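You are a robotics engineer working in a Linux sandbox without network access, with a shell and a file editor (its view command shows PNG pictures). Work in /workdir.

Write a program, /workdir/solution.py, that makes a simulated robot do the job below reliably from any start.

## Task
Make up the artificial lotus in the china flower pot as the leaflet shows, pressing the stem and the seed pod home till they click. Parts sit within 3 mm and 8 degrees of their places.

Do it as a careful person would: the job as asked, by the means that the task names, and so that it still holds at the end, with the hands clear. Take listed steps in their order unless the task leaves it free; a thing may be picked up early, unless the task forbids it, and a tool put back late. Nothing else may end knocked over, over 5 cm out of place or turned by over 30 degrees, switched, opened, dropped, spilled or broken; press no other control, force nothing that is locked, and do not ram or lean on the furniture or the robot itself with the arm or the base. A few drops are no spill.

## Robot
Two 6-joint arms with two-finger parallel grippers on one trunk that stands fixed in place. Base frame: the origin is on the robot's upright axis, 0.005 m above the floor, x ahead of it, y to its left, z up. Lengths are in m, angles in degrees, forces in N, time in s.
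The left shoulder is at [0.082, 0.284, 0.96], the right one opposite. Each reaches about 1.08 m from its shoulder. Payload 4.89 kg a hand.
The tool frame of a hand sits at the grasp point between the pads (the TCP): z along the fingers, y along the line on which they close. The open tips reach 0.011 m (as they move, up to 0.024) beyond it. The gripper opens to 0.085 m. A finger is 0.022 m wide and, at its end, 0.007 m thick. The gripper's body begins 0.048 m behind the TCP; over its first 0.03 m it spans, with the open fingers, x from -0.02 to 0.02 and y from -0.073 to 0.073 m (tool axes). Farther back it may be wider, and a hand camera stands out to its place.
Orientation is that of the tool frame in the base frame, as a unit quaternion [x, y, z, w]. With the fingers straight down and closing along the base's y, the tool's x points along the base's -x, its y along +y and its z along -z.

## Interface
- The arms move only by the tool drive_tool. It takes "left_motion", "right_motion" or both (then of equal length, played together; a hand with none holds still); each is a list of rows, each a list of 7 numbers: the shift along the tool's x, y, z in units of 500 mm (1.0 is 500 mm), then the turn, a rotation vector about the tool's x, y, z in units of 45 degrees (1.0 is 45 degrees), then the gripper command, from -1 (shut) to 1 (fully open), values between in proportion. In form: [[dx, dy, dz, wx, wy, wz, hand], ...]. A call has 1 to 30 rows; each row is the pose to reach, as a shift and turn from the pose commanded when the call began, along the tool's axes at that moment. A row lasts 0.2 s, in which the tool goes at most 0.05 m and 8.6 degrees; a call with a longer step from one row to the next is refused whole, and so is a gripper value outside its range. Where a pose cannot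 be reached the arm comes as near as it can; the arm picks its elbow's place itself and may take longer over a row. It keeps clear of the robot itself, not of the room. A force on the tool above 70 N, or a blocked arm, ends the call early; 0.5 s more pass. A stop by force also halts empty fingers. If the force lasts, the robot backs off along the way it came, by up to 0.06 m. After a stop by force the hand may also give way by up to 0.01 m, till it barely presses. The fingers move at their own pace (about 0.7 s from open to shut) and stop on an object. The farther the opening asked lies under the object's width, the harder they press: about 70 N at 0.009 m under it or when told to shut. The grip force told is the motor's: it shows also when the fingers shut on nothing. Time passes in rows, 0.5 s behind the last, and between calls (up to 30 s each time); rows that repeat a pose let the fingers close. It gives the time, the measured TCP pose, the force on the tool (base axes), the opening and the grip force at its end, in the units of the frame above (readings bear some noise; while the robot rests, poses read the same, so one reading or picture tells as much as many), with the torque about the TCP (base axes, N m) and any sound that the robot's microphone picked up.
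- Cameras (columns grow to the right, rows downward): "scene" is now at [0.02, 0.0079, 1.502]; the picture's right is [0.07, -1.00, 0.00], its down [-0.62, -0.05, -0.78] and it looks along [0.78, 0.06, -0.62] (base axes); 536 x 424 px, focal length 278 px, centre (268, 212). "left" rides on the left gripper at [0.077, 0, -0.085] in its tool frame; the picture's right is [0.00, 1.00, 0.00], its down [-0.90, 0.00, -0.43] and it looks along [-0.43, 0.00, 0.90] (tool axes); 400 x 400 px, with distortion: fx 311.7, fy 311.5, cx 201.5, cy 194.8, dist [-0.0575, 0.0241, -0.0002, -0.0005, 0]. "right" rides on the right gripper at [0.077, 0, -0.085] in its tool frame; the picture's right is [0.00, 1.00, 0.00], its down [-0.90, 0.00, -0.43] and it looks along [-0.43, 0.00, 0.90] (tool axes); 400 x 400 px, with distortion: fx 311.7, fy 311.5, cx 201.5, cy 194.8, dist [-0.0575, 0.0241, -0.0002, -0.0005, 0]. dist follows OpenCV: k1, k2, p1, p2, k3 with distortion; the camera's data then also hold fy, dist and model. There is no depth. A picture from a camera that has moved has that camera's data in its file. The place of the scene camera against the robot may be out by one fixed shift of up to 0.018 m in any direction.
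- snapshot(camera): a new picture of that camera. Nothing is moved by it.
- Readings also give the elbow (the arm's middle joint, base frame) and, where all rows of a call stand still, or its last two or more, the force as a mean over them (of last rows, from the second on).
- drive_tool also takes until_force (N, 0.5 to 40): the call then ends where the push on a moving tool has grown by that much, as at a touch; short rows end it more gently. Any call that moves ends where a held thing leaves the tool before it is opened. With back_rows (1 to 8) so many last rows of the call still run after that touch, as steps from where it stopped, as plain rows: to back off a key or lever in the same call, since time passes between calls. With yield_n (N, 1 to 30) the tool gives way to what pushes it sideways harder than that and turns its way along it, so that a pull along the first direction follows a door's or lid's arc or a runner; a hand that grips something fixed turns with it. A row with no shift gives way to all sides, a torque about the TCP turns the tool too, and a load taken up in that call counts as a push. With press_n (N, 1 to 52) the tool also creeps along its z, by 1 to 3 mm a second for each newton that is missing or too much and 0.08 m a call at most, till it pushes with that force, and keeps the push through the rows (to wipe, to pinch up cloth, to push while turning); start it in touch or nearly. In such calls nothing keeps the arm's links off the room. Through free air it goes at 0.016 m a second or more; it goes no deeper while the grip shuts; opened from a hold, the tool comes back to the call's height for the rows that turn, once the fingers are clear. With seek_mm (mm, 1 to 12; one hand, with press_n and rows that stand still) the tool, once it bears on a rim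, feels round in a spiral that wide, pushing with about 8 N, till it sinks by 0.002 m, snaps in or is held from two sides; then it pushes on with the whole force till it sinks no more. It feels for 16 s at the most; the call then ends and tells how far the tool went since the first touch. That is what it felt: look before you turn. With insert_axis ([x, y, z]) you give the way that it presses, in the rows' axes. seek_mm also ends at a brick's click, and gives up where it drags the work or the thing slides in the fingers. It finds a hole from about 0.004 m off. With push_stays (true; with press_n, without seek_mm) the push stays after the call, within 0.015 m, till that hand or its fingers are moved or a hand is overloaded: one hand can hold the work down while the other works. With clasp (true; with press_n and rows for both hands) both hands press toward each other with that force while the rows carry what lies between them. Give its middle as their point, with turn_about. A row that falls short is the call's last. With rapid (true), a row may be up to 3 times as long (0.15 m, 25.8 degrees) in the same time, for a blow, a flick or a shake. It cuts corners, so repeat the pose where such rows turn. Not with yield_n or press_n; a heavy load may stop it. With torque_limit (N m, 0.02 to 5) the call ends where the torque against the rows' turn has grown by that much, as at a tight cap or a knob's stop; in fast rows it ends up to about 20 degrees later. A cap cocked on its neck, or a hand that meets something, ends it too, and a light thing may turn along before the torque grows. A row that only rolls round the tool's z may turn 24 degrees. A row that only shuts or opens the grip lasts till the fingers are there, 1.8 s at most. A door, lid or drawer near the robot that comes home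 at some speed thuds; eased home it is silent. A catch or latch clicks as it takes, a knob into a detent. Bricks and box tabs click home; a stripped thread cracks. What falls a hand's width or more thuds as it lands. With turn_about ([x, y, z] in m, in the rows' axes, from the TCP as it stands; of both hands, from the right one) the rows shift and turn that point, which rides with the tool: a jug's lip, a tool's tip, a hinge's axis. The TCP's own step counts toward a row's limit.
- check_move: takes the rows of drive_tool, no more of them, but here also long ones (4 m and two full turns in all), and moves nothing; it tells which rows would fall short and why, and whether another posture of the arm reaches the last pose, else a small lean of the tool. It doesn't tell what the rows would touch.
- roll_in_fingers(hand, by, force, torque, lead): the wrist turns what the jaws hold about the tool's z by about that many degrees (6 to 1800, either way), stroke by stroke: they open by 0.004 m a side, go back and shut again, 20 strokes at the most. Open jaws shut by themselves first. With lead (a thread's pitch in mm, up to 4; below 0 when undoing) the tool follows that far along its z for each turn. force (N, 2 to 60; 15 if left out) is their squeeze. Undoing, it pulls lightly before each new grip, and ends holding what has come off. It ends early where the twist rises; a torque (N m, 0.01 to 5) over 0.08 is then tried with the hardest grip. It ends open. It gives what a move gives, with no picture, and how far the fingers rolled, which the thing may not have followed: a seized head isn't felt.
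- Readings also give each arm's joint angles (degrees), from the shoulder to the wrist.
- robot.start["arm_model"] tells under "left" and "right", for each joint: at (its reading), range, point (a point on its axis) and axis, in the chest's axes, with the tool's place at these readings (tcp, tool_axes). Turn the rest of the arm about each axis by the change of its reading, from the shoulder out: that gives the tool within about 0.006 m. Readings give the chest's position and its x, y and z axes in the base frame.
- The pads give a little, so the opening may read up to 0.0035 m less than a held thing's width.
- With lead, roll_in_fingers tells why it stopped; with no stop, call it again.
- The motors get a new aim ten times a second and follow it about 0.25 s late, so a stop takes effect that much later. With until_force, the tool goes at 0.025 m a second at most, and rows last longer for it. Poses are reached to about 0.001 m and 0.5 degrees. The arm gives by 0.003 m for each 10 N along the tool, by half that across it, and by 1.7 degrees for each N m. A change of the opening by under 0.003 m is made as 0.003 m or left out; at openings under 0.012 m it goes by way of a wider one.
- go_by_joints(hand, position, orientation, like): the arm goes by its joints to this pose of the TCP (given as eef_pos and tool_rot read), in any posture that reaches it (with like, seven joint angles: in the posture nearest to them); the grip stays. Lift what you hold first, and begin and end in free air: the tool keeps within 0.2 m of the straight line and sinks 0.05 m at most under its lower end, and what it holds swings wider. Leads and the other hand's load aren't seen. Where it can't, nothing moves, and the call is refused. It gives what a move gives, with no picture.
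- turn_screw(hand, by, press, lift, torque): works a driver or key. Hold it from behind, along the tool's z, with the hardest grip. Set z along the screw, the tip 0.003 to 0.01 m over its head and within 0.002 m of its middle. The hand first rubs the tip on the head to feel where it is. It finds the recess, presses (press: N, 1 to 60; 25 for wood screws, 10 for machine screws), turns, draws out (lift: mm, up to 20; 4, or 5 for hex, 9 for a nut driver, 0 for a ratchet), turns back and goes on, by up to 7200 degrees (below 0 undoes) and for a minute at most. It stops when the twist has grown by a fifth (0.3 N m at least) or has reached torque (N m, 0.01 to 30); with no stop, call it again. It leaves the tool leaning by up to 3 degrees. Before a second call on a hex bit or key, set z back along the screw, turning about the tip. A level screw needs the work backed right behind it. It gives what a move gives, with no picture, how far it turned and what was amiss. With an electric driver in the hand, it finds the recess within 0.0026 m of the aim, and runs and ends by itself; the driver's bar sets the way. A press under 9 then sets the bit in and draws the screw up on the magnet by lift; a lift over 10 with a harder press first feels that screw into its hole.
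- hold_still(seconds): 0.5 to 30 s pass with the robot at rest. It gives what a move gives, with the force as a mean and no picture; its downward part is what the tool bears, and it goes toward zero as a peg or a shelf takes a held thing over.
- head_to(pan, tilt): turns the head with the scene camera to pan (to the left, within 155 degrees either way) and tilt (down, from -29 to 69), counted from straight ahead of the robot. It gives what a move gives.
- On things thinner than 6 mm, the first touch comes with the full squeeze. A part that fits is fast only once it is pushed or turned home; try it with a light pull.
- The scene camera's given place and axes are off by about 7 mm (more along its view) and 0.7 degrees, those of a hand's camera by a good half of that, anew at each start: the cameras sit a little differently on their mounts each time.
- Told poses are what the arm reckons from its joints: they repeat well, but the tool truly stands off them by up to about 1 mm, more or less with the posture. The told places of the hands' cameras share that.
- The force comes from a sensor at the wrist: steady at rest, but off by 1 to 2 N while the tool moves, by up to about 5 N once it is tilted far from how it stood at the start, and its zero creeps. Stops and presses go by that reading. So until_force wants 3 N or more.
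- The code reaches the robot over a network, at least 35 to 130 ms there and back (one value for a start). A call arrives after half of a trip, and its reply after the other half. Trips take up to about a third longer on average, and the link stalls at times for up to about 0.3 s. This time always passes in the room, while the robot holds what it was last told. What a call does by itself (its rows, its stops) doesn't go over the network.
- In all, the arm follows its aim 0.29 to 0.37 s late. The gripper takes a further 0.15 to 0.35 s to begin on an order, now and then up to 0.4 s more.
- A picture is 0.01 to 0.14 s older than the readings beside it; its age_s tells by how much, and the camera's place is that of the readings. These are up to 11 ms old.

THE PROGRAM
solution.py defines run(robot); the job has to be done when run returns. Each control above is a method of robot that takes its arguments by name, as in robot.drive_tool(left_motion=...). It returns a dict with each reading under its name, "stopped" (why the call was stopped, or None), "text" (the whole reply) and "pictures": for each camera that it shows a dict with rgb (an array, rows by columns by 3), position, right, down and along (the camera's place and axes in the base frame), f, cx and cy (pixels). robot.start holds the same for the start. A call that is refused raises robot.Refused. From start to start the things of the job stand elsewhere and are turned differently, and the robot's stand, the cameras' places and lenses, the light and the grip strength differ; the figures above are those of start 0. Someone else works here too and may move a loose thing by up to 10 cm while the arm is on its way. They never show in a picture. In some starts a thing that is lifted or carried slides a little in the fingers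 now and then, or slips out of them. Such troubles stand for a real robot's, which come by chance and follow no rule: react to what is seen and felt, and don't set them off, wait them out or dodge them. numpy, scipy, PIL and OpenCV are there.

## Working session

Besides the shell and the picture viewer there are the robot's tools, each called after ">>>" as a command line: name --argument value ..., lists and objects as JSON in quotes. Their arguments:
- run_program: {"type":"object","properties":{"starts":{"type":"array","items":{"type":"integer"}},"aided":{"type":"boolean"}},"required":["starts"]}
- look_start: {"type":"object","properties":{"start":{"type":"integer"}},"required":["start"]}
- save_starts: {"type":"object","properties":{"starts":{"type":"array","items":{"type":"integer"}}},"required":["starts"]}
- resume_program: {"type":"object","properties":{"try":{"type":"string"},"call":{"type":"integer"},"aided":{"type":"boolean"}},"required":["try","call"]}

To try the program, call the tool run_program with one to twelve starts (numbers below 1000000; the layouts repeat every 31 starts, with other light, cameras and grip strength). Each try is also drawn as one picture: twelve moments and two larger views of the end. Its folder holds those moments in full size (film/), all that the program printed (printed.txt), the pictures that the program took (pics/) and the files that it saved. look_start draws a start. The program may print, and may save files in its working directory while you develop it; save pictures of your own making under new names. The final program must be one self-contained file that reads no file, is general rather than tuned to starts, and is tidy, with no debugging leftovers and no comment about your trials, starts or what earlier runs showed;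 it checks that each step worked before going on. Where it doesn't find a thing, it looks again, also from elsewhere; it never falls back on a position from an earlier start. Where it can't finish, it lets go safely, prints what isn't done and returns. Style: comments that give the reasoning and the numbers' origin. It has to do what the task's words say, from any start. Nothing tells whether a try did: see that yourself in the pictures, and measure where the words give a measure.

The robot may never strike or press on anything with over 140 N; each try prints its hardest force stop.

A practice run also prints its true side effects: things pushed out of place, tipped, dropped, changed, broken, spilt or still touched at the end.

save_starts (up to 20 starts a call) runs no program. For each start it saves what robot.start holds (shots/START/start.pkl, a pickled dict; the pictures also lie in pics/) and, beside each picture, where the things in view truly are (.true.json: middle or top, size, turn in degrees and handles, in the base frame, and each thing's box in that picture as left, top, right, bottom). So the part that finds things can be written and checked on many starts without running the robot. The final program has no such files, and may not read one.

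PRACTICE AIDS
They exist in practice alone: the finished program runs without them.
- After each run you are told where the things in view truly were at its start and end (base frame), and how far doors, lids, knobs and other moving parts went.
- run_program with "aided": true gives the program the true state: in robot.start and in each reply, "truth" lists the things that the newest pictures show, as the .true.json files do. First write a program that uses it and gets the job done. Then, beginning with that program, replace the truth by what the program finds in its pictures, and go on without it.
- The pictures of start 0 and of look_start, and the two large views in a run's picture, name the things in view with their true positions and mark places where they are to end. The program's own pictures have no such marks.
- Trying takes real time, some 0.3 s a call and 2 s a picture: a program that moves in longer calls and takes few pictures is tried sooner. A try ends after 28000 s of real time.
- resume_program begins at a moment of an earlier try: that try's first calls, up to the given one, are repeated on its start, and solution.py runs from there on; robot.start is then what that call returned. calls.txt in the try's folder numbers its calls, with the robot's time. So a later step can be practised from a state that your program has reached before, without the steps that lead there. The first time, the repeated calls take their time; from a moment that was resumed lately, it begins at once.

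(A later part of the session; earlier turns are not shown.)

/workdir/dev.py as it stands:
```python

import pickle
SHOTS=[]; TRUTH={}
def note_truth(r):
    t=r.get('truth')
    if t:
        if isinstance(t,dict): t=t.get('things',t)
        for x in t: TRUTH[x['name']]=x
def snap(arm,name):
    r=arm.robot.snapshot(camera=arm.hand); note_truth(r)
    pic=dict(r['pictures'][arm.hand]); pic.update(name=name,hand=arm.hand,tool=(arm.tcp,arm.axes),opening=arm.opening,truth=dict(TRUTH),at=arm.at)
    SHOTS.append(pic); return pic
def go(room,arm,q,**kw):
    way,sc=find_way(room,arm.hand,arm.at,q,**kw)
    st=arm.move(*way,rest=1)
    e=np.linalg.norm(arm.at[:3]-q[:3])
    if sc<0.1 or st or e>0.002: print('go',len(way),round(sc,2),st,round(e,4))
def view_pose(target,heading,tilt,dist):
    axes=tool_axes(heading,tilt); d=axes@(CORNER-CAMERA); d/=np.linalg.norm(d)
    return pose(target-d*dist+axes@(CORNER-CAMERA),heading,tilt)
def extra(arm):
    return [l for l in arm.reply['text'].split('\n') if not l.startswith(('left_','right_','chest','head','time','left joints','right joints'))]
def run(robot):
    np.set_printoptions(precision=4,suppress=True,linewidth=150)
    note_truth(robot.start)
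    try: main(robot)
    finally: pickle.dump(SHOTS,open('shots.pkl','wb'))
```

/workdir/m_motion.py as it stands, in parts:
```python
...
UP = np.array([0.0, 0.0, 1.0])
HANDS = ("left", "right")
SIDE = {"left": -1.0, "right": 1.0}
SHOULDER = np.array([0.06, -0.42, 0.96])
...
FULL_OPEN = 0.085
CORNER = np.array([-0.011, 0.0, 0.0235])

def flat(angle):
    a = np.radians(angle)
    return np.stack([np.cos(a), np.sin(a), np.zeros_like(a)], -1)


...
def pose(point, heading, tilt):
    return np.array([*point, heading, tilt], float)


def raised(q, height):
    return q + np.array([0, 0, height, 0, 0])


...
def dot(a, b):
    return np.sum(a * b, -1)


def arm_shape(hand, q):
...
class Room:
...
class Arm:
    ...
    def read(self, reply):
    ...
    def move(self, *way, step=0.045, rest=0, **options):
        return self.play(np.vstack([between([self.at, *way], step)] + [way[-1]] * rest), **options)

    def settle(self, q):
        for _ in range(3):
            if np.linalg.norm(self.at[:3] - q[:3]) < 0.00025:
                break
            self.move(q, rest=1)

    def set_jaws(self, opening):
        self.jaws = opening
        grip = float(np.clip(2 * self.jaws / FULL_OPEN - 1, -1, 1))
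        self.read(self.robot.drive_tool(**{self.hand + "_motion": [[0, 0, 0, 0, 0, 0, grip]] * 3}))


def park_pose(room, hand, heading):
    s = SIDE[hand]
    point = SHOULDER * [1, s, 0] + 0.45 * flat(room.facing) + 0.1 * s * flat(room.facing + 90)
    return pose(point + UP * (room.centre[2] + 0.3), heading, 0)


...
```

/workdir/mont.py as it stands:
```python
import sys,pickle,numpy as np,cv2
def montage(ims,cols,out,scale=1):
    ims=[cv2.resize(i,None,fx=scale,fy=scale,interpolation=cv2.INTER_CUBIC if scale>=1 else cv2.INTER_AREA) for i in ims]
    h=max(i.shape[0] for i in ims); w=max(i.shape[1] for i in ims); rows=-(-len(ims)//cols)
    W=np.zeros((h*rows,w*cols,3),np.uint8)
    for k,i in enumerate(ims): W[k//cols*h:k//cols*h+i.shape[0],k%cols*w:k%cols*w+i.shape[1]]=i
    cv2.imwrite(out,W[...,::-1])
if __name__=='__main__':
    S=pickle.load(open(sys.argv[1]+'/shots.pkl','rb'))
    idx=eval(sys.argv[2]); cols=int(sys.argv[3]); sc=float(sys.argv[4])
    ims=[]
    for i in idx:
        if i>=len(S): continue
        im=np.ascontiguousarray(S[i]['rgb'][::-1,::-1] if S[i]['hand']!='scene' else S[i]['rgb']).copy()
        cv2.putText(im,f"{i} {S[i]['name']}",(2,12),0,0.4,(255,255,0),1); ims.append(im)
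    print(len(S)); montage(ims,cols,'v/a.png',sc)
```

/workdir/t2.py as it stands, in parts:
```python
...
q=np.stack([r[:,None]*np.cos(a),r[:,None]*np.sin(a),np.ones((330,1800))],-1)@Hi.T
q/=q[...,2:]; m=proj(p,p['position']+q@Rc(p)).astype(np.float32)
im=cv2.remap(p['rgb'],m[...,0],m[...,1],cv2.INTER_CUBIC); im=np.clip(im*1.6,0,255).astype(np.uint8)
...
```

```bash
cd /workdir
python3 mont.py runs/008_start0 'range(30)' 8 0.6
```

```text
30
```

View /workdir/v/a.png

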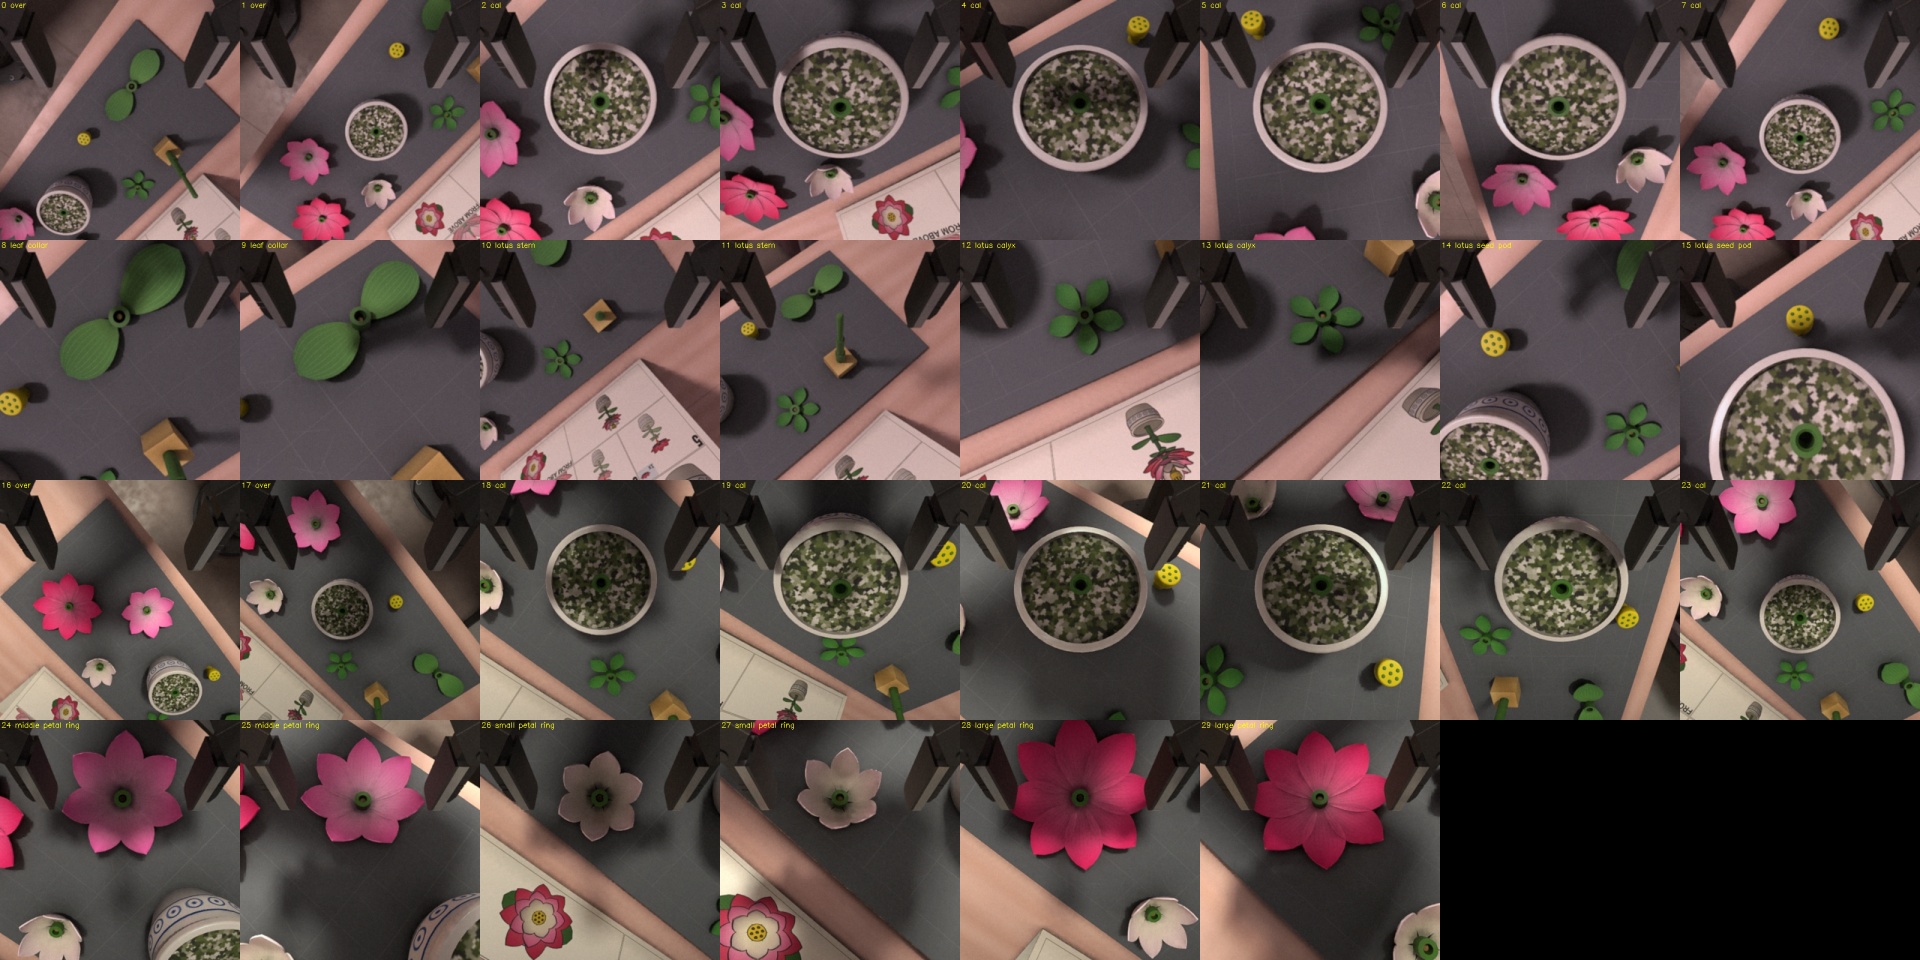

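```bash
cd /workdir; cat > m_view.py <<'E'


class View:
    def __init__(self, picture, mount=None):
        self.picture, self.rgb = picture, picture["rgb"].astype(np.float32)
        self.mount = np.zeros(7) if mount is None else mount
        self.told_axes = Rotation.from_matrix(np.array([picture[k] for k in ("right", "down", "along")]).T).as_matrix()
        self.middle = np.array([picture["cx"], picture["cy"]])
        self.dist = np.array(picture.get("dist", np.zeros(5)), float)

    @property
    def position(self):
        return self.picture["position"] + self.told_axes @ self.mount[:3]

    @property
    def axes(self):
        return self.told_axes @ cv2.Rodrigues(self.mount[3:6])[0]

    @property
    def focal(self):
        return np.array([self.picture["f"], self.picture.get("fy", self.picture["f"])]) * (1 + self.mount[6])

    def project(self, points):
        c = (points - self.position) @ self.axes
        depth = np.maximum(c[..., 2], 1e-3)
        x, y = c[..., 0] / depth, c[..., 1] / depth
        k1, k2, p1, p2, k3 = self.dist
        r2 = np.minimum(x * x + y * y, 2.0)
        gain = 1 + r2 * (k1 + r2 * (k2 + r2 * k3))
        return self.middle + self.focal * np.stack([x * gain + 2 * p1 * x * y + p2 * (r2 + 2 * x * x),
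                                                    y * gain + 2 * p2 * x * y + p1 * (r2 + 2 * y * y)], -1)

    def rays(self, pixels):
        plain = ((np.asarray(pixels, float) - self.middle) / self.focal).reshape(-1, 1, 2)
        plain = cv2.undistortPoints(plain, np.eye(3), self.dist).reshape(-1, 2)
        return np.c_[plain, np.ones(len(plain))] @ self.axes.T

    def on_level(self, pixels, z):
        rays = self.rays(pixels)
        return self.position + rays * ((z - self.position[2]) / rays[:, 2:])

    def sample(self, pixels, image=None):
        pixels = pixels.astype(np.float32)
        return cv2.remap(self.rgb if image is None else image, pixels[..., 0], pixels[..., 1], cv2.INTER_LINEAR,
                         borderMode=cv2.BORDER_REPLICATE)

    def plan(self, centre, half, cell, image=None):
        return self.sample(self.project(level_grid(centre, half, cell)), image)


def level_grid(centre, half, cell):
    steps = np.arange(-round(half / cell), round(half / cell) + 1) * cell
    x, y = np.meshgrid(steps, steps)
    return centre + np.stack([x, y, np.zeros_like(x)], -1)


def peak(scores):
    row, col = np.unravel_index(np.argmax(scores[1:-1, 1:-1]), np.subtract(scores.shape, 2))
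    near = scores[row:row + 3, col:col + 3]
    shift = [np.clip((c - a) / (2 * max(2 * b - a - c, 1e-9)), -1, 1) for a, b, c in (near[1], near[:, 1])]
    return np.array([col + 1 + shift[0], row + 1 + shift[1]]), near[1, 1]


def calibrate(views, gravel, fsig=0.01):
    mount, cell, half, patch = views[0].mount, 0.0004, 0.07, 19
    spots = np.array([r * flat(a) for r, n in ((0.019, 6), (0.031, 12)) for a in np.arange(n) * 360 / n])
    cells = np.round((spots[:, :2] + half) / cell).astype(int)
    spots[:, :2] = cells * cell - half
    gravel = gravel.copy()

    def texture(view):
        grey = np.log(view.plan(gravel, half, cell).sum(-1) + 20)
        return cv2.GaussianBlur(grey, (0, 0), 1.0) - cv2.GaussianBlur(grey, (0, 0), 10)

    for _ in range(4):
        plans = [texture(v) for v in views]
        mid, core = round(half / cell), 70
        found = []
        for view, plan in zip(views, plans):
            place, _ = peak(cv2.matchTemplate(plan, plans[0][mid - core:mid + core + 1, mid - core:mid + core + 1], cv2.TM_CCOEFF_NORMED))
            rough = np.clip(np.round(place + core - mid).astype(int), -65, 65)
            points, good = [], []
            for spot, (x, y) in zip(spots, cells):
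                u, v = rough + (x, y)
                place, score = peak(cv2.matchTemplate(plan[v - patch - 8:v + patch + 9, u - patch - 8:u + patch + 9],
                                                      plans[0][y - patch:y + patch + 1, x - patch:x + patch + 1], cv2.TM_CCOEFF_NORMED))
                points.append(gravel + spot + np.append(rough + place - 8, 0) * cell)
                good.append(score > 0.75)
            found.append((view.project(np.array(points)), np.array(good)))

        def misfit(x):
            mount[:] = x[:7]
            points = views[0].on_level(found[0][0], x[7])
            errors = [(v.project(points) - pixels)[good].ravel() for v, (pixels, good) in zip(views[1:], found[1:])]
            return np.concatenate(errors + [x[:7] / [0.01, 0.01, 0.015, 0.02, 0.02, 0.02, fsig]])

        middle = views[0].project(gravel)
        fit = least_squares(misfit, np.append(mount, gravel[2]), loss="soft_l1", x_scale=0.001)
        mount[:] = fit.x[:7]
        gravel = views[0].on_level(middle, fit.x[7])[0]
    return gravel, np.sqrt(np.mean(fit.fun ** 2)), [int(g.sum()) for _, g in found]
E
cat > off.py <<'E'
import pickle,sys
from mont import montage
for _f in ('m_motion.py','m_view.py','m_see.py'):
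    try: exec(compile(open(_f).read(),_f,'exec'))
    except FileNotFoundError: pass
np.set_printoptions(precision=2,suppress=True,linewidth=170)
def load(run): return pickle.load(open(f'runs/{run}/shots.pkl','rb'))
E
cat > t4.py <<'E'
from off import *
for s in (18,0,1,14,19,24):
    S=load(f'008_start{s}'); pot=S[0]['truth']['china flower pot']; z0=pot['foot_top_z'][0]
    for h in HANDS:
      for fs in (1e-5,0.03):
        m=np.zeros(7); V=[View(p,m) for p in S if p['name']=='cal' and p['hand']==h]
        g,rms,n=calibrate(V,np.array([*pot['centre'][:2],z0+0.07]),fs)
        print(s,h,m[:3]*1000,np.degrees(m[3:6]),round(m[6]*100,2),'zg',round((g[2]-z0)*1000,1),round(rms,2),n)
E
python3 t4.py
```

```text
18 left [-0.23 -6.28  2.13] [ 0.6   0.24 -0.16] 0.0 zg 74.3 0.2 [18, 18, 18, 18, 18, 18]
18 left [-0.28 -6.27  1.14] [ 0.6   0.24 -0.18] 0.64 zg 74.3 0.19 [18, 18, 18, 18, 18, 18]
18 right [-2.04  1.78 -4.3 ] [0.23 0.2  0.22] -0.0 zg 74.6 0.22 [18, 18, 18, 18, 18, 18]
18 right [-2.06  1.78 -3.3 ] [0.23 0.2  0.22] -0.6 zg 74.6 0.21 [18, 18, 18, 18, 18, 18]
0 left [ 1.5  -1.82 -0.36] [-0.21  0.41 -0.12] 0.0 zg 73.9 0.15 [18, 18, 18, 18, 18, 18]
0 left [ 1.46 -1.82 -1.33] [-0.2   0.41 -0.13] 0.6 zg 73.9 0.14 [18, 18, 18, 18, 18, 18]
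0 right [ 1.17 -0.55 -4.82] [ 0.01 -0.07  0.34] -0.0 zg 74.6 0.22 [18, 18, 18, 18, 18, 18]
0 right [ 1.16 -0.56 -3.88] [ 0.01 -0.07  0.34] -0.57 zg 74.6 0.21 [18, 18, 18, 18, 18, 18]
1 left [-1.14  0.64 -0.49] [0.35 0.41 0.63] 0.0 zg 74.6 0.13 [18, 18, 18, 18, 18, 18]
1 left [-1.2   0.64 -2.08] [0.34 0.41 0.62] 1.0 zg 74.6 0.1 [18, 18, 18, 18, 18, 18]
1 right [ 0.91 -0.39 -0.57] [-0.08 -0.41  0.81] -0.0 zg 75.1 0.13 [18, 18, 18, 18, 18, 18]
1 right [ 0.89 -0.41 -0.04] [-0.09 -0.41  0.81] -0.35 zg 75.1 0.12 [18, 18, 18, 18, 18, 18]
14 left [1.61 5.59 6.44] [ 0.05  0.45 -0.33] 0.0 zg 74.1 0.28 [18, 18, 18, 18, 18, 18]
14 left [1.46 5.54 3.15] [ 0.02  0.47 -0.35] 2.15 zg 74.0 0.19 [18, 18, 18, 18, 18, 18]
14 right [ 2.75  3.09 -6.5 ] [-0.49 -0.33 -0.53] 0.0 zg 74.1 0.27 [18, 18, 18, 18, 18, 18]
14 right [ 2.73  3.11 -6.94] [-0.49 -0.32 -0.52] 0.29 zg 74.1 0.27 [18, 18, 18, 18, 18, 18]
19 left [-1.83  0.55 -8.57] [-0.39  1.27 -2.  ] -0.0 zg 74.1 0.47 [18, 18, 18, 18, 18, 18]
19 left [-1.64  0.58 -4.89] [-0.39  1.26 -1.97] -2.1 zg 74.2 0.44 [18, 18, 18, 18, 18, 18]
19 right [-0.32 -3.02 -4.33] [-0.14 -0.23  0.08] 0.0 zg 74.1 0.13 [18, 18, 18, 18, 18, 18]
19 right [-0.31 -3.05 -5.05] [-0.15 -0.23  0.08] 0.43 zg 74.1 0.13 [18, 18, 18, 18, 18, 18]
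24 left [ 2.51 -2.03  4.19] [-0.13  0.46 -0.71] 0.0 zg 73.9 0.2 [18, 18, 18, 18, 18, 18]
24 left [ 2.51 -2.03  4.11] [-0.13  0.46 -0.71] 0.05 zg 73.9 0.2 [18, 18, 18, 18, 18, 18]
24 right [-4.15  4.43 -1.69] [ 0.25  0.36 -0.45] 0.0 zg 74.3 0.22 [18, 18, 18, 18, 18, 18]
24 right [-4.13  4.42 -2.1 ] [ 0.25  0.36 -0.44] 0.24 zg 74.3 0.22 [18, 18, 18, 18, 18, 18]
```

```bash
cd /workdir; cat > t5.py <<'E'
from off import *
import itertools
sift=cv2.SIFT_create(contrastThreshold=0.015); bf=cv2.BFMatcher()
class V2(View):
    ext=np.zeros(10)
    def setx(s,x):
        s.mount=x[:7]; s.middle=np.array([s.picture['cx'],s.picture['cy']])+x[7:9]*300; s.dist=s.picture['dist']+[x[9],0,0,0,0]; s.ext=x[10:]
    @property
    def axes(s): return cv2.Rodrigues(s.ext[:3])[0]@s.told_axes@cv2.Rodrigues(s.mount[3:6])[0]
for s,h in ((19,'left'),(14,'left'),(14,'right'),(18,'right'),(0,'right'),(1,'left')):
    S=load(f'008_start{s}'); pot=S[0]['truth']['china flower pot']; z0=pot['foot_top_z'][0]
    m=np.zeros(7); V=[View(p,m) for p in S if p['name']=='cal' and p['hand']==h]
    g,rms,n=calibrate(V,np.array([*pot['centre'][:2],z0+0.07]),1e-5)
    V=[V2(p,m) for p in S if p['hand']==h]
    F=[sift.detectAndCompute(cv2.cvtColor(v.picture['rgb'],cv2.COLOR_RGB2GRAY),None) for v in V]
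    def epi(a,b,pa,pb):
        ra,rb=a.rays(pa),b.rays(pb); t=b.position-a.position; n=np.cross(t,ra); n2=np.cross(t,rb)
        return dot(n,rb)/np.sqrt(dot(n,n)+dot(n2,n2))*311
    M=[]
    for i,j in itertools.combinations(range(len(V)),2):
        mm=[a for a,b in bf.knnMatch(F[i][1],F[j][1],k=2) if a.distance<0.6*b.distance]
        if len(mm)<15: continue
        pa=np.array([F[i][0][a.queryIdx].pt for a in mm])-0.25; pb=np.array([F[j][0][a.trainIdx].pt for a in mm])-0.25
        ok=(abs(epi(V[i],V[j],pa,pb))<3)&(np.linalg.norm(pa-pb,axis=1)>3)
        if ok.sum()>12: M.append((i,j,pa[ok][::max(1,ok.sum()//40)],pb[ok][::max(1,ok.sum()//40)]))
    for name,idx in (('ext',range(6)),('f',range(7)),('intr',range(10)),('base',[*range(6),10,11,12]),('all',range(13))):
        idx=list(idx); x=np.zeros(13); x[:7]=m
        def f(y):
            x[idx]=y
            for v in V: v.setx(x)
            return np.concatenate([epi(V[i],V[j],a,b) for i,j,a,b in M])
        r=least_squares(f,x[idx],loss='soft_l1',f_scale=0.3,x_scale=0.001)
        print(s,h,name.ljust(5),len(r.fun),round(np.median(abs(r.fun))*1.48,3),x[:3]*1000,np.degrees(x[3:6]),round(x[6]*100,2),x[7:9]*300,round(x[9],3),np.degrees(x[10:]))
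E
python3 t5.py
```

```text
19 left ext   1222 0.444 [ 0.41  1.18 -6.1 ] [-0.25  0.51 -0.32] -0.0 [0. 0.] 0.0 [0. 0. 0.]
19 left f     1222 0.443 [ 0.4   1.21 -6.17] [-0.24  0.51 -0.31] 0.06 [0. 0.] 0.0 [0. 0. 0.]
19 left intr  1222 0.415 [ 0.37  1.23 -6.66] [-0.04  0.15 -0.33] 0.02 [-2.05 -1.07] 0.005 [0. 0. 0.]
19 left base  1222 0.4 [ 1.97  0.05 -6.05] [-0.69  0.06 -0.13] -0.0 [0. 0.] 0.0 [-0.65 -0.24  0.11]
19 left all   1222 0.378 [ 1.81  0.17 -6.56] [-0.44 -0.21 -0.14] -0.02 [-1.78 -1.15] 0.007 [-0.6  -0.23  0.13]
14 left ext   1976 0.212 [1.72 4.64 3.84] [-0.29  0.42 -0.04] 0.0 [0. 0.] 0.0 [0. 0. 0.]
14 left f     1976 0.211 [1.72 4.61 3.97] [-0.3   0.42 -0.04] -0.09 [0. 0.] 0.0 [0. 0. 0.]
14 left intr  1976 0.206 [1.73 4.61 3.85] [-0.03  0.2  -0.05] 0.09 [-1.25 -1.49] -0.002 [0. 0. 0.]
14 left base  1976 0.21 [1.58 5.29 3.92] [-0.04  0.46 -0.07] 0.0 [0. 0.] 0.0 [ 0.24 -0.02 -0.02]
14 left all   1976 0.204 [1.7  5.06 3.92] [ 0.07  0.23 -0.1 ] 0.06 [-1.02 -1.15] -0.002 [ 0.16  0.01 -0.04]
14 right ext   1353 0.168 [ 3.15  3.96 -6.11] [-0.21 -0.47 -0.15] 0.0 [0. 0.] 0.0 [0. 0. 0.]
14 right f     1353 0.168 [ 3.11  3.91 -5.38] [-0.23 -0.47 -0.14] -0.32 [0. 0.] 0.0 [0. 0. 0.]
14 right intr  1353 0.166 [ 3.09  3.93 -5.71] [-0.25 -0.29 -0.15] -0.07 [0.93 0.15] -0.007 [0. 0. 0.]
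14 right base  1353 0.163 [ 3.57  3.58 -5.88] [-0.37 -0.6  -0.08] 0.0 [0. 0.] 0.0 [-0.09 -0.21  0.03]
14 right all   1353 0.155 [ 3.42  3.67 -5.98] [-0.21 -0.26 -0.07] 0.12 [ 1.63 -0.71] -0.007 [-0.08 -0.15  0.04]
18 right ext   1434 0.263 [-2.56  1.75 -3.67] [ 0.2   0.34 -0.21] -0.0 [0. 0.] 0.0 [0. 0. 0.]
18 right f     1434 0.248 [-2.52  1.86 -4.4 ] [ 0.25  0.34 -0.22] 0.4 [0. 0.] 0.0 [0. 0. 0.]
18 right intr  1434 0.246 [-2.49  1.85 -4.3 ] [ 0.19  0.18 -0.22] 0.23 [-0.85  0.3 ] 0.005 [0. 0. 0.]
18 right base  1434 0.188 [-2.48  0.93 -3.34] [-0.13  0.37 -0.09] -0.0 [0. 0.] 0.0 [ 0.22 -0.28  0.12]
18 right all   1434 0.179 [-2.39  0.94 -3.8 ] [-0.01  0.31 -0.1 ] 0.08 [-0.22 -0.63] 0.008 [ 0.23 -0.31  0.12]
0 right ext   1556 0.244 [ 0.68 -0.41 -4.39] [ 0.06  0.05 -0.18] -0.0 [0. 0.] 0.0 [0. 0. 0.]
0 right f     1556 0.247 [ 0.65 -0.47 -4.02] [ 0.04  0.05 -0.18] -0.22 [0. 0.] 0.0 [0. 0. 0.]
0 right intr  1556 0.241 [ 0.68 -0.45 -4.14] [ 0.14 -0.02 -0.18] -0.32 [-0.37 -0.5 ] 0.007 [0. 0. 0.]
0 right base  1556 0.19 [ 0.8  -1.42 -4.09] [-0.36  0.05 -0.07] -0.0 [0. 0.] 0.0 [ 0.34 -0.26  0.09]
0 right all   1556 0.181 [ 0.79 -1.47 -3.9 ] [-0.12  0.19 -0.06] -0.32 [ 0.76 -1.4 ] 0.007 [ 0.34 -0.26  0.1 ]
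1 left ext   2058 0.171 [-1.35  0.33 -1.51] [0.25 0.45 0.58] 0.0 [0. 0.] 0.0 [0. 0. 0.]
1 left f     2058 0.164 [-1.36  0.42 -1.84] [0.28 0.45 0.57] 0.25 [0. 0.] 0.0 [0. 0. 0.]
1 left intr  2058 0.153 [-1.34  0.39 -1.92] [0.52 0.31 0.56] 0.41 [-0.74 -1.41] -0.002 [0. 0. 0.]
1 left base  2058 0.164 [-1.11  0.6  -1.51] [0.36 0.37 0.58] 0.0 [0. 0.] 0.0 [ 0.03  0.13 -0.01]
1 left all   2058 0.151 [-1.19  0.47 -1.87] [0.52 0.28 0.57] 0.38 [-0.65 -1.19] -0.003 [-0.01  0.06 -0.01]
```

```bash
cd /workdir; cat > ex4.py <<'E'
def main(robot):
    T=dict(TRUTH); pot=T['china flower pot']; f=pot['yaw']+90; z0=pot['foot_top_z'][0]
    O=np.array([*pot['centre'][:2],z0]); room=Room(O+0.02*flat(f),f); ex,ey=flat(f-90),flat(f)
    def P(n,h): return np.array([*TRUTH[n]['centre'][:2],z0+h])
    room.posts=[(O,0.055,z0+0.075),(P('lotus stem',0),0.015,z0+0.175)]
    arms={h:Arm(robot,h) for h in HANDS}
    for h,a in arms.items(): go(room,a,park_pose(room,h,f+SIDE[h]*70))
    a=arms['left']
    for y,t in ((40,38),(90,55),(30,10),(40,38)):
        go(room,a,view_pose(O+UP*0.07,f-y,t,0.22))
        for k in range(4):
            p=snap(a,'s'); print(p['position'],p['along'],p['right'],p['age_s'],a.reply['chest position'],a.reply['chest axes'][2])
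            a.read(robot.hold_still(seconds=0.5))
E
cat m_motion.py dev.py ex4.py > solution.py
```

```text
(no output)
```

>>> run_program --starts '[19]' --aided true

```text
start 19: the program ran to its end; ended at 34 s after 38 calls; force stops 0; side effects: none; picture: runs/009_start19/film.png
truly, at the start (base frame, m): china flower pot middle [0.685, 0.366, 0.779], turned -58.0 degrees; leaf collar middle [0.495, 0.565, 0.751], turned -50.0 degrees; lotus calyx middle [0.717, 0.511, 0.747], turned -58.0 degrees; large petal ring middle [0.878, 0.18, 0.752], turned -58.0 degrees; middle petal ring middle [0.719, 0.207, 0.757], turned -58.0 degrees; small petal ring middle [0.836, 0.331, 0.758], turned -58.0 degrees; lotus stem middle [0.644, 0.6, 0.83], turned -58.0 degrees; lotus seed pod middle [0.565, 0.444, 0.755], turned -58.0 degrees
truly, at the end (base frame, m): china flower pot middle [0.685, 0.366, 0.779], turned -58.0 degrees; leaf collar middle [0.495, 0.565, 0.751], turned -50.0 degrees; lotus calyx middle [0.717, 0.511, 0.747], turned -58.0 degrees; large petal ring middle [0.878, 0.18, 0.752], turned -58.0 degrees; middle petal ring middle [0.719, 0.207, 0.757], turned -58.0 degrees; small petal ring middle [0.836, 0.331, 0.758], turned -58.0 degrees; lotus seed pod middle [0.565, 0.444, 0.755], turned -58.0 degrees; dark grey work board middle [0.702, 0.376, 0.752], turned -58.0 degrees; lotus leaflet middle [0.916, 0.535, 0.865], turned -58.0 degrees; teal pyjama shorts middle [0.696, 0.491, 0.633], its own corners (two of the hem, then the upper outer ends) [[0.325, 0.632, 0.636], [0.664, 0.096, 0.636], [1.006, 0.452, 0.636], [0.795, 0.784, 0.641]], the middle of its top edge [0.9, 0.62, 0.632], 100% lying open; pressing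 board middle [0.697, 0.492, 0.627], turned -58.0 degrees
[0.6894 0.3672 1.0294] [ 0.2178 -0.0227 -0.9757] [-0.1373 -0.9905 -0.0076] 0.137 [-0.0001, 0.0004, 0.9599] [0.0, 0.0001, 1.0]
[0.6893 0.3674 1.0294] [ 0.2181 -0.023  -0.9756] [-0.137  -0.9906 -0.0072] 0.142 [-0.0001, 0.0003, 0.9599] [0.0, 0.0, 1.0]
[0.6893 0.3674 1.0294] [ 0.2181 -0.023  -0.9756] [-0.137  -0.9906 -0.0072] 0.138 [-0.0001, 0.0003, 0.9599] [0.0, 0.0, 1.0]
[0.6893 0.3674 1.0294] [ 0.2181 -0.023  -0.9756] [-0.137  -0.9906 -0.0072] 0.11 [-0.0001, 0.0003, 0.9599] [0.0, 0.0, 1.0]
[0.6552 0.4182 1.0214] [ 0.2576 -0.4206 -0.8699] [-0.8518 -0.5239  0.0011] 0.113 [-0.0001, 0.0003, 0.9599] [0.0, 0.0, 1.0]
[0.6552 0.4179 1.0214] [ 0.2574 -0.4198 -0.8703] [-0.8515 -0.5243  0.0011] 0.142 [-0.0001, 0.0003, 0.9599] [0.0, 0.0, 1.0]
[0.6553 0.418  1.0214] [ 0.2574 -0.4198 -0.8703] [-0.8515 -0.5244  0.0011] 0.114 [-0.0001, 0.0003, 0.9599] [0.0, 0.0, 1.0]
[0.6553 0.418  1.0214] [ 0.2574 -0.4198 -0.8703] [-0.8515 -0.5244  0.0012] 0.133 [-0.0001, 0.0003, 0.9599] [0.0, 0.0, 1.0]
go 1 -0.2 None 0.0011
[0.7914 0.3722 1.003 ] [-0.2656 -0.0098 -0.964 ] [ 0.0394 -0.9992 -0.0007] 0.111 [-0.0002, 0.0003, 0.9599] [-0.0001, 0.0, 1.0]
[0.7914 0.3721 1.003 ] [-0.265  -0.0099 -0.9642] [ 0.0384 -0.9992 -0.0004] 0.116 [-0.0001, 0.0003, 0.9599] [0.0, 0.0, 1.0]
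[0.7914 0.3722 1.003 ] [-0.2651 -0.0099 -0.9642] [ 0.0385 -0.9992 -0.0004] 0.135 [-0.0001, 0.0003, 0.9599] [0.0, 0.0, 1.0]
[0.7914 0.3722 1.003 ] [-0.265  -0.0098 -0.9642] [ 0.0384 -0.9992 -0.0004] 0.117 [-0.0001, 0.0003, 0.9599] [0.0, 0.0, 1.0]
go 1 -0.22 None 0.0004
[0.6896 0.3668 1.03  ] [ 0.2176 -0.0264 -0.9757] [-0.1451 -0.9894 -0.0056] 0.133 [-0.0001, 0.0002, 0.9599] [0.0, -0.0001, 1.0]
[0.6898 0.367  1.0299] [ 0.2166 -0.0265 -0.9759] [-0.1446 -0.9894 -0.0052] 0.115 [-0.0001, 0.0003, 0.9599] [0.0, 0.0, 1.0]
[0.6898 0.367  1.0299] [ 0.2166 -0.0265 -0.9759] [-0.1446 -0.9894 -0.0052] 0.134 [-0.0001, 0.0003, 0.9599] [0.0, 0.0, 1.0]
[0.6898 0.367  1.0299] [ 0.2166 -0.0265 -0.9759] [-0.1446 -0.9894 -0.0052] 0.14 [-0.0001, 0.0003, 0.9599] [0.0, 0.0, 1.0]
```

```bash
cd /workdir; cat > t6.py <<'E'
from off import *
import itertools
from scipy.sparse import lil_matrix
S=load('009_start19')
def flow(a,b):
    ga,gb=[cv2.cvtColor(p['rgb'],cv2.COLOR_RGB2GRAY) for p in (a,b)]
    m=np.zeros_like(ga); cv2.circle(m,(200,270),45,255,-1)
    p=cv2.goodFeaturesToTrack(ga,60,0.05,5,mask=m); q,st,_=cv2.calcOpticalFlowPyrLK(ga,gb,p,None)
    X=View(a).on_level(p[:,0],0.816); return np.median(q[:,0]-View(b).project(X),0)
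for k in (0,4,8,12): print([flow(S[k+3],S[k+j]) for j in range(3)])
print(flow(S[3],S[15]))
ims=[]
for s in (18,0,1,14,19,24):
    S=load(f'008_start{s}')
    print(s,[round(p['age_s'],2) for p in S[:4]])
    for h in HANDS:
        im=np.mean([p['rgb'] for p in S if p['hand']==h],0); ims.append(np.clip(im[230:400]*2,0,255).astype(np.uint8))
montage(ims,4,'v/a.png',1.1)
E
python3 t6.py
```

```text
[array([-0.07, -0.06]), array([ 0.01, -0.01]), array([ 0.02, -0.01])]
[array([ 0.16, -0.05]), array([ 0.19, -0.04]), array([-0., -0.])]
[array([-0.17,  0.15]), array([ 0.14, -0.02]), array([ 0.02, -0.01])]
[array([ 0.36, -0.07]), array([-0.03, -0.  ]), array([-0.02, -0.  ])]
[ 0.1  -0.13]
18 [0.04, 0.03, 0.04, 0.02]
0 [0.05, 0.04, 0.04, 0.05]
1 [0.02, 0.02, 0.04, 0.04]
14 [0.03, 0.05, 0.05, 0.05]
19 [0.11, 0.12, 0.14, 0.11]
24 [0.04, 0.02, 0.03, 0.02]
```

View /workdir/v/a.png

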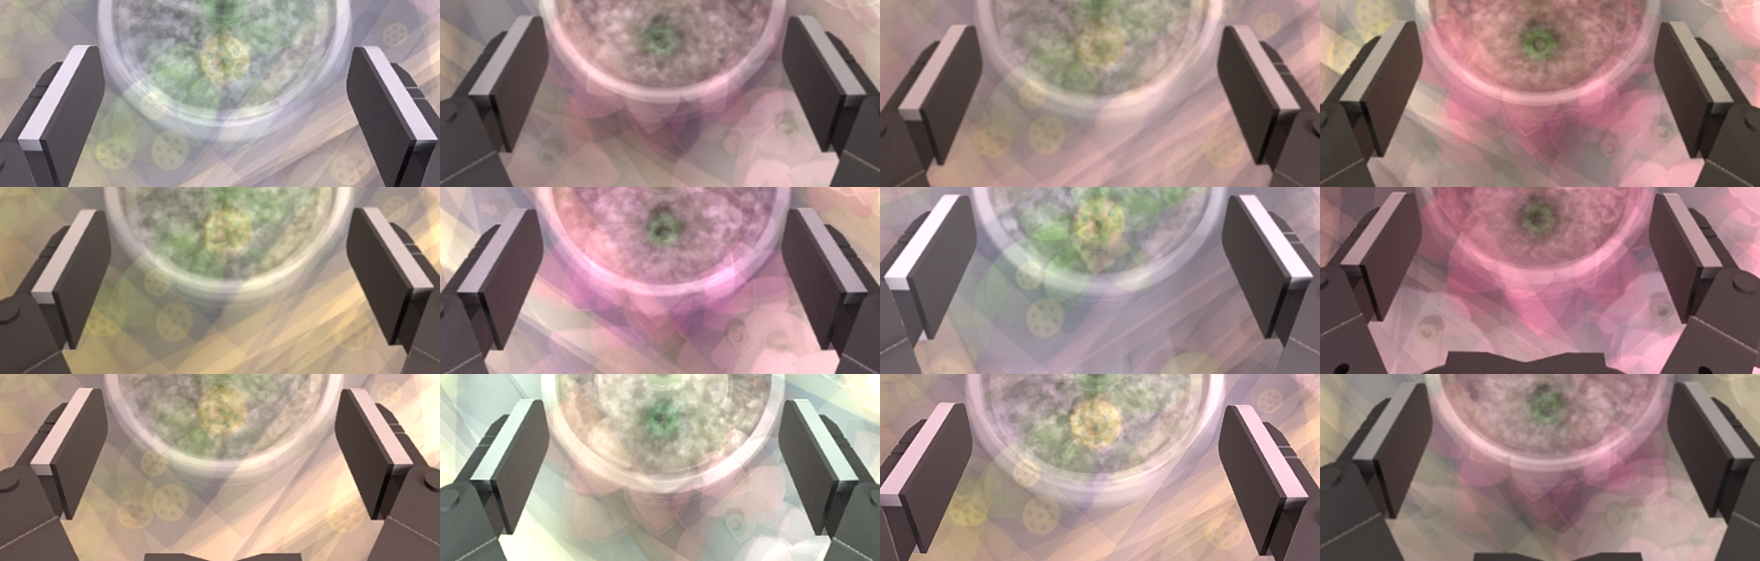

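```bash
cd /workdir; cat > t5.py <<'E'
from off import *
import itertools
sift=cv2.SIFT_create(contrastThreshold=0.015); bf=cv2.BFMatcher()
def joints(p):
    hand=p['hand']; s=SIDE[hand]; base=SHOULDER*[1,s,1]; tcp,axes=p['tool']; z=axes[:,2]; W=tcp-0.242*z; d=W-base
    pl=np.degrees(np.arctan2(d[1],d[0])-s*np.arcsin(0.134/np.hypot(*d[:2]))); n=flat(pl+90); out=np.cross(z,n); out/=np.linalg.norm(out); cuff=W-0.1*out-0.134*s*n
    el=arm_shape(hand,p['at'][None])[2][0,-1]
    return np.array([base,base,el,cuff,W,W]),np.array([UP,n,n,n,out,z])
class V2(View):
    def setx(s,x):
        s.mount=x[:7]; s.middle=np.array([s.picture['cx'],s.picture['cy']])+x[7:9]*300; s.dist=s.picture['dist']+[x[9],0,0,0,0]
        if not hasattr(s,'J'): s.J=joints(s.picture)
        P,A=s.J; w=x[13:19,None]*A
        s.dp=np.cross(w,s.picture['position']-P).sum(0); s.dw=w.sum(0)+x[10:13]; s.dt=np.cross(w,s.picture['tool'][0]-P).sum(0)
        s.dp=s.dp+np.cross(x[19:25,None]*A,s.picture['tool'][0]-P).sum(0)
        s._a=cv2.Rodrigues(s.dw)[0]@s.told_axes@cv2.Rodrigues(s.mount[3:6])[0]; s._p=s.picture["position"] + s.told_axes @ s.mount[:3]+s.dp
    axes=property(lambda s:s._a); position=property(lambda s:s._p)
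for s,h in ((19,'left'),(14,'left'),(18,'right'),(0,'right')):
    S=load(f'008_start{s}'); pot=S[0]['truth']['china flower pot']; z0=pot['foot_top_z'][0]
    m=np.zeros(7); V=[View(p,m) for p in S if p['name']=='cal' and p['hand']==h]
    g,rms,n=calibrate(V,np.array([*pot['centre'][:2],z0+0.07]),1e-5)
    V=[V2(p,m) for p in S if p['hand']==h]
    F=[sift.detectAndCompute(cv2.cvtColor(v.picture['rgb'],cv2.COLOR_RGB2GRAY),None) for v in V]
    def epi(a,b,pa,pb):
        ra,rb=a.rays(pa),b.rays(pb); t=b.position-a.position; n=np.cross(t,ra); n2=np.cross(t,rb)
        return dot(n,rb)/np.sqrt(dot(n,n)+dot(n2,n2))*311
    M=[]
    for v in V: v.setx(np.r_[m,np.zeros(18)])
    for i,j in itertools.combinations(range(len(V)),2):
        mm=[a for a,b in bf.knnMatch(F[i][1],F[j][1],k=2) if a.distance<0.6*b.distance]
        if len(mm)<15: continue
        pa=np.array([F[i][0][a.queryIdx].pt for a in mm])-0.25; pb=np.array([F[j][0][a.trainIdx].pt for a in mm])-0.25
        ok=(abs(epi(V[i],V[j],pa,pb))<6)&(np.linalg.norm(pa-pb,axis=1)>3)
        if ok.sum()>12: M.append((i,j,pa[ok][::max(1,ok.sum()//40)],pb[ok][::max(1,ok.sum()//40)]))
    for name,idx in (('ext',range(6)),('base',[*range(6),10,11,12]),('joint',[*range(6),*range(14,18)]),('jpos',[*range(6),*range(19,24)]),('jpos+i',[*range(10),*range(19,24)])):
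        idx=list(idx); x=np.zeros(25); x[:7]=m
        def f(y):
            x[idx]=y
            for v in V: v.setx(x)
            return np.concatenate([epi(V[i],V[j],a,b) for i,j,a,b in M])
        r=least_squares(f,x[idx],loss='soft_l1',f_scale=0.3,x_scale=0.001)
        print(s,h,name.ljust(6),round(np.median(abs(r.fun))*1.48,3),x[:3]*1000,np.degrees(x[3:6]),round(x[6]*100,2),x[7:9]*300,np.degrees(x[[i for i in idx if i>9]]),np.ptp([v.dp for v in V],axis=0)*1000)
E
python3 t5.py
```

```text
19 left ext    0.357 [ 0.59  1.14 -5.93] [-0.27  0.44 -0.23] -0.0 [0. 0.] [] [0. 0. 0.]
19 left base   0.338 [ 2.16 -0.07 -5.85] [-0.75 -0.01 -0.04] -0.0 [0. 0.] [-0.66 -0.26  0.1 ] [0. 0. 0.]
19 left joint  0.346 [ 0.58  1.42 -6.13] [-0.17  0.42 -0.23] -0.0 [0. 0.] [-0.17  0.03  0.07 -0.  ] [0.56 0.58 1.16]
19 left jpos   0.371 [ 0.55  1.28 -6.19] [-0.33  0.64  0.15] -0.0 [0. 0.] [-0.52  0.06  0.08  0.13  0.15] [2.6  1.97 0.64]
19 left jpos+i 0.346 [ 0.1   1.27 -7.65] [-0.2   0.09  0.07] 0.4 [-4.28 -1.58] [-0.61  0.38  0.09  0.35  0.29] [3.91 2.43 2.25]
14 left ext    0.212 [1.74 4.63 3.76] [-0.29  0.42 -0.04] 0.0 [0. 0.] [] [0. 0. 0.]
14 left base   0.208 [1.71 5.32 3.81] [-0.01  0.43 -0.06] 0.0 [0. 0.] [ 0.27  0.01 -0.02] [0. 0. 0.]
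14 left joint  0.209 [1.66 4.66 3.75] [-0.31  0.46 -0.02] 0.0 [0. 0.] [ 0.14 -0.04 -0.01  0.03] [0.48 0.37 0.38]
14 left jpos   0.211 [1.86 5.   3.81] [-0.17  0.36  0.04] 0.0 [0. 0.] [-0.06 -0.15  0.   -0.1   0.08] [0.61 0.44 0.8 ]
14 left jpos+i 0.196 [1.89 5.   3.72] [ 0.07  0.19 -0.07] 0.13 [-0.48 -1.2 ] [ 0.07 -0.19 -0.03 -0.09  0.04] [0.69 0.71 0.92]
18 right ext    0.266 [-2.56  1.75 -3.67] [ 0.2   0.35 -0.21] -0.0 [0. 0.] [] [0. 0. 0.]
18 right base   0.191 [-2.52  0.9  -3.34] [-0.14  0.39 -0.09] -0.0 [0. 0.] [ 0.23 -0.28  0.12] [0. 0. 0.]
18 right joint  0.18 [-1.96  1.29 -3.19] [ 0.08  0.2  -0.22] -0.0 [0. 0.] [ 0.05 -0.05 -0.18  0.03] [0.69 0.39 0.45]
18 right jpos   0.184 [-2.32  1.49 -2.85] [ 0.18  0.39 -0.03] -0.0 [0. 0.] [-0.28  0.08 -0.12 -0.17  0.09] [1.96 1.12 0.68]
18 right jpos+i 0.181 [-2.25  1.48 -3.15] [ 0.15  0.29 -0.01] 0.08 [-0.39  0.05] [-0.28  0.12 -0.12 -0.14  0.08] [1.98 1.04 0.88]
0 right ext    0.246 [ 0.68 -0.4  -4.35] [ 0.06  0.05 -0.18] -0.0 [0. 0.] [] [0. 0. 0.]
0 right base   0.186 [ 0.81 -1.48 -4.03] [-0.39  0.05 -0.07] -0.0 [0. 0.] [ 0.37 -0.27  0.09] [0. 0. 0.]
0 right joint  0.192 [ 1.25 -0.64 -3.95] [-0.05 -0.11 -0.19] -0.0 [0. 0.] [ 0.24 -0.09 -0.13 -0.06] [0.89 0.39 1.19]
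0 right jpos   0.197 [ 1.19 -0.86 -4.05] [-0.15 -0.01  0.1 ] -0.0 [0. 0.] [-0.31  0.29 -0.16 -0.05 -0.04] [1.63 1.57 1.37]
0 right jpos+i 0.188 [ 1.09 -0.86 -3.74] [0.08 0.01 0.1 ] -0.22 [-0.11 -1.17] [-0.32  0.24 -0.15 -0.07 -0.03] [1.51 1.54 1.15]
```

```bash
cd /workdir; sed -i 's/CORNER = np.array(\[-0.011, 0.0, 0.0235\])/CORNER = np.array([-0.011, 0.0, 0.024])/' m_motion.py; cat > ex5.py <<'E'
def main(robot):
    T=dict(TRUTH); pot=T['china flower pot']; f=pot['yaw']+90; z0=pot['foot_top_z'][0]
    O=np.array([*pot['centre'][:2],z0]); room=Room(O+0.02*flat(f),f); ex,ey=flat(f-90),flat(f)
    def P(n,h): return np.array([*TRUTH[n]['centre'][:2],z0+h])
    room.posts=[(O,0.055,z0+0.075),(P('lotus stem',0),0.01,z0+0.172)]
    arms={h:Arm(robot,h) for h in HANDS}
    for h,a in arms.items(): go(room,a,park_pose(room,h,f+SIDE[h]*70))
    def say(m,n=None):
        t=''
        if n: snap(a,m); t=TRUTH[n]; t=(np.array(t['centre'])-O,t['yaw']-pot['yaw'],t['tilt'],round(t['foot_top_z'][0]-z0,3))
        print(m,a.at[:3]-O,a.force,a.opening,a.squeeze,(a.reply['stopped'] or '')[:60],[x for x in extra(a) if x!=a.reply['stopped']],t)
    a=arms['left']; hd=f-40; n='lotus stem'
    off=-0.006*flat(hd)
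    a.jaws=0.04; go(room,a,pose(O+off+UP*0.12,hd,15)); say('socket',n)
    go(room,a,pose(P(n,0.2)+off,hd,15)); say('stem hover',n)
    q=pose(P(n,0.118)+off,hd,15); a.move(q,step=0.02,rest=1); a.settle(q); a.set_jaws(0); say('stem grip',n)
    a.move(raised(q,0.04),step=0.008); say('stem lift',n)
    a.move(raised(q,0.1),pose(O+off+UP*0.218,hd,15)); q=pose(O+off+UP*0.194,hd,15); a.move(q,rest=1); a.settle(q); say('stem over',n)
    for k in range(8):
        a.move(raised(q,-0.006*(k+1)),step=0.002,rest=1); say('down')
        if a.force[2]>50: break
    say('stem home',n)
    a.move(raised(a.at,a.force[2]*0.0003),step=0.003,rest=1); say('relax')
    a.set_jaws(0.04); say('open',n); a.move(pose(O+off+UP*0.25,hd,15)); say('stem top',n)
    room.posts=[(O,0.055,z0+0.075),(O,0.01,z0+0.217)]
    for n,h,od,zc,seat,c,turn in (('leaf collar','left',0.0215,0.003,0.11,0,-8),('lotus calyx','left',0.017,0.006,0.16,0.0037,0),('large petal ring','right',0.016,0.0065,0.172,0,24.5),
                                ('middle petal ring','right',0.016,0.008,0.184,0.0026,0),('small petal ring','right',0.016,0.0095,0.196,0,15),('lotus seed pod','right',0.026,0.014,0.208,0,0)):
        if h!=a.hand: go(room,a,park_pose(room,a.hand,a.at[3])); a=arms[h]
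        hd=f+SIDE[h]*(35 if n[1]!='e' else 82); ti=38 if 'pod' not in n else 20
        if 'pod' in n: hd=f+85
        off=-0.002*flat(hd) if 'pod' not in n else -0.006*flat(hd)
        a.jaws=0.06
        go(room,a,pose(O+UP*0.245,hd+turn,10)); snap(a,'top10')
        go(room,a,pose(O+UP*0.245,hd+turn,38)); snap(a,'top38')
        go(room,a,pose(P(n,0.07)+off,hd,ti)); say(n+' hover',n)
        q=pose(P(n,zc)-c*ex+off,hd,ti); a.jaws=od+0.006
        a.move(raised(q,0.02),rest=2); a.settle(raised(q,0.02)); a.move(q,step=0.002,until_force=3); say('at'); a.set_jaws(od-0.004); say('grip',n)
        a.move(raised(q,0.03),step=0.006); say('lift',n)
        off=Rotation.from_euler('z',turn,degrees=True).apply(off)
        q=pose(O+off+UP*(0.223+zc),hd+turn,ti); go(room,a,raised(q,0.025),radius=0.08,hang=0.012); a.move(q,rest=1); a.settle(q); say('over',n)
        a.move(pose(O+off+UP*(seat+zc-0.004),hd+turn,ti),step=0.002,until_force=4); say('down',n)
        if 'pod' in n:
            for k in range(8):
                a.move(raised(a.at,-0.003),step=0.001,rest=1); say('down')
                if a.force[2]>40: break
            a.move(raised(a.at,a.force[2]*0.0003),step=0.003,rest=1); say('relax')
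        a.set_jaws(od+0.004); say('open',n); a.move(raised(q,0.03),step=0.015); say('away',n)
        room.posts=[(O,0.08,z0+0.217)]
    go(room,a,park_pose(room,a.hand,a.at[3]))
E
cat m_motion.py dev.py ex5.py > solution.py
```

```text
(no output)
```

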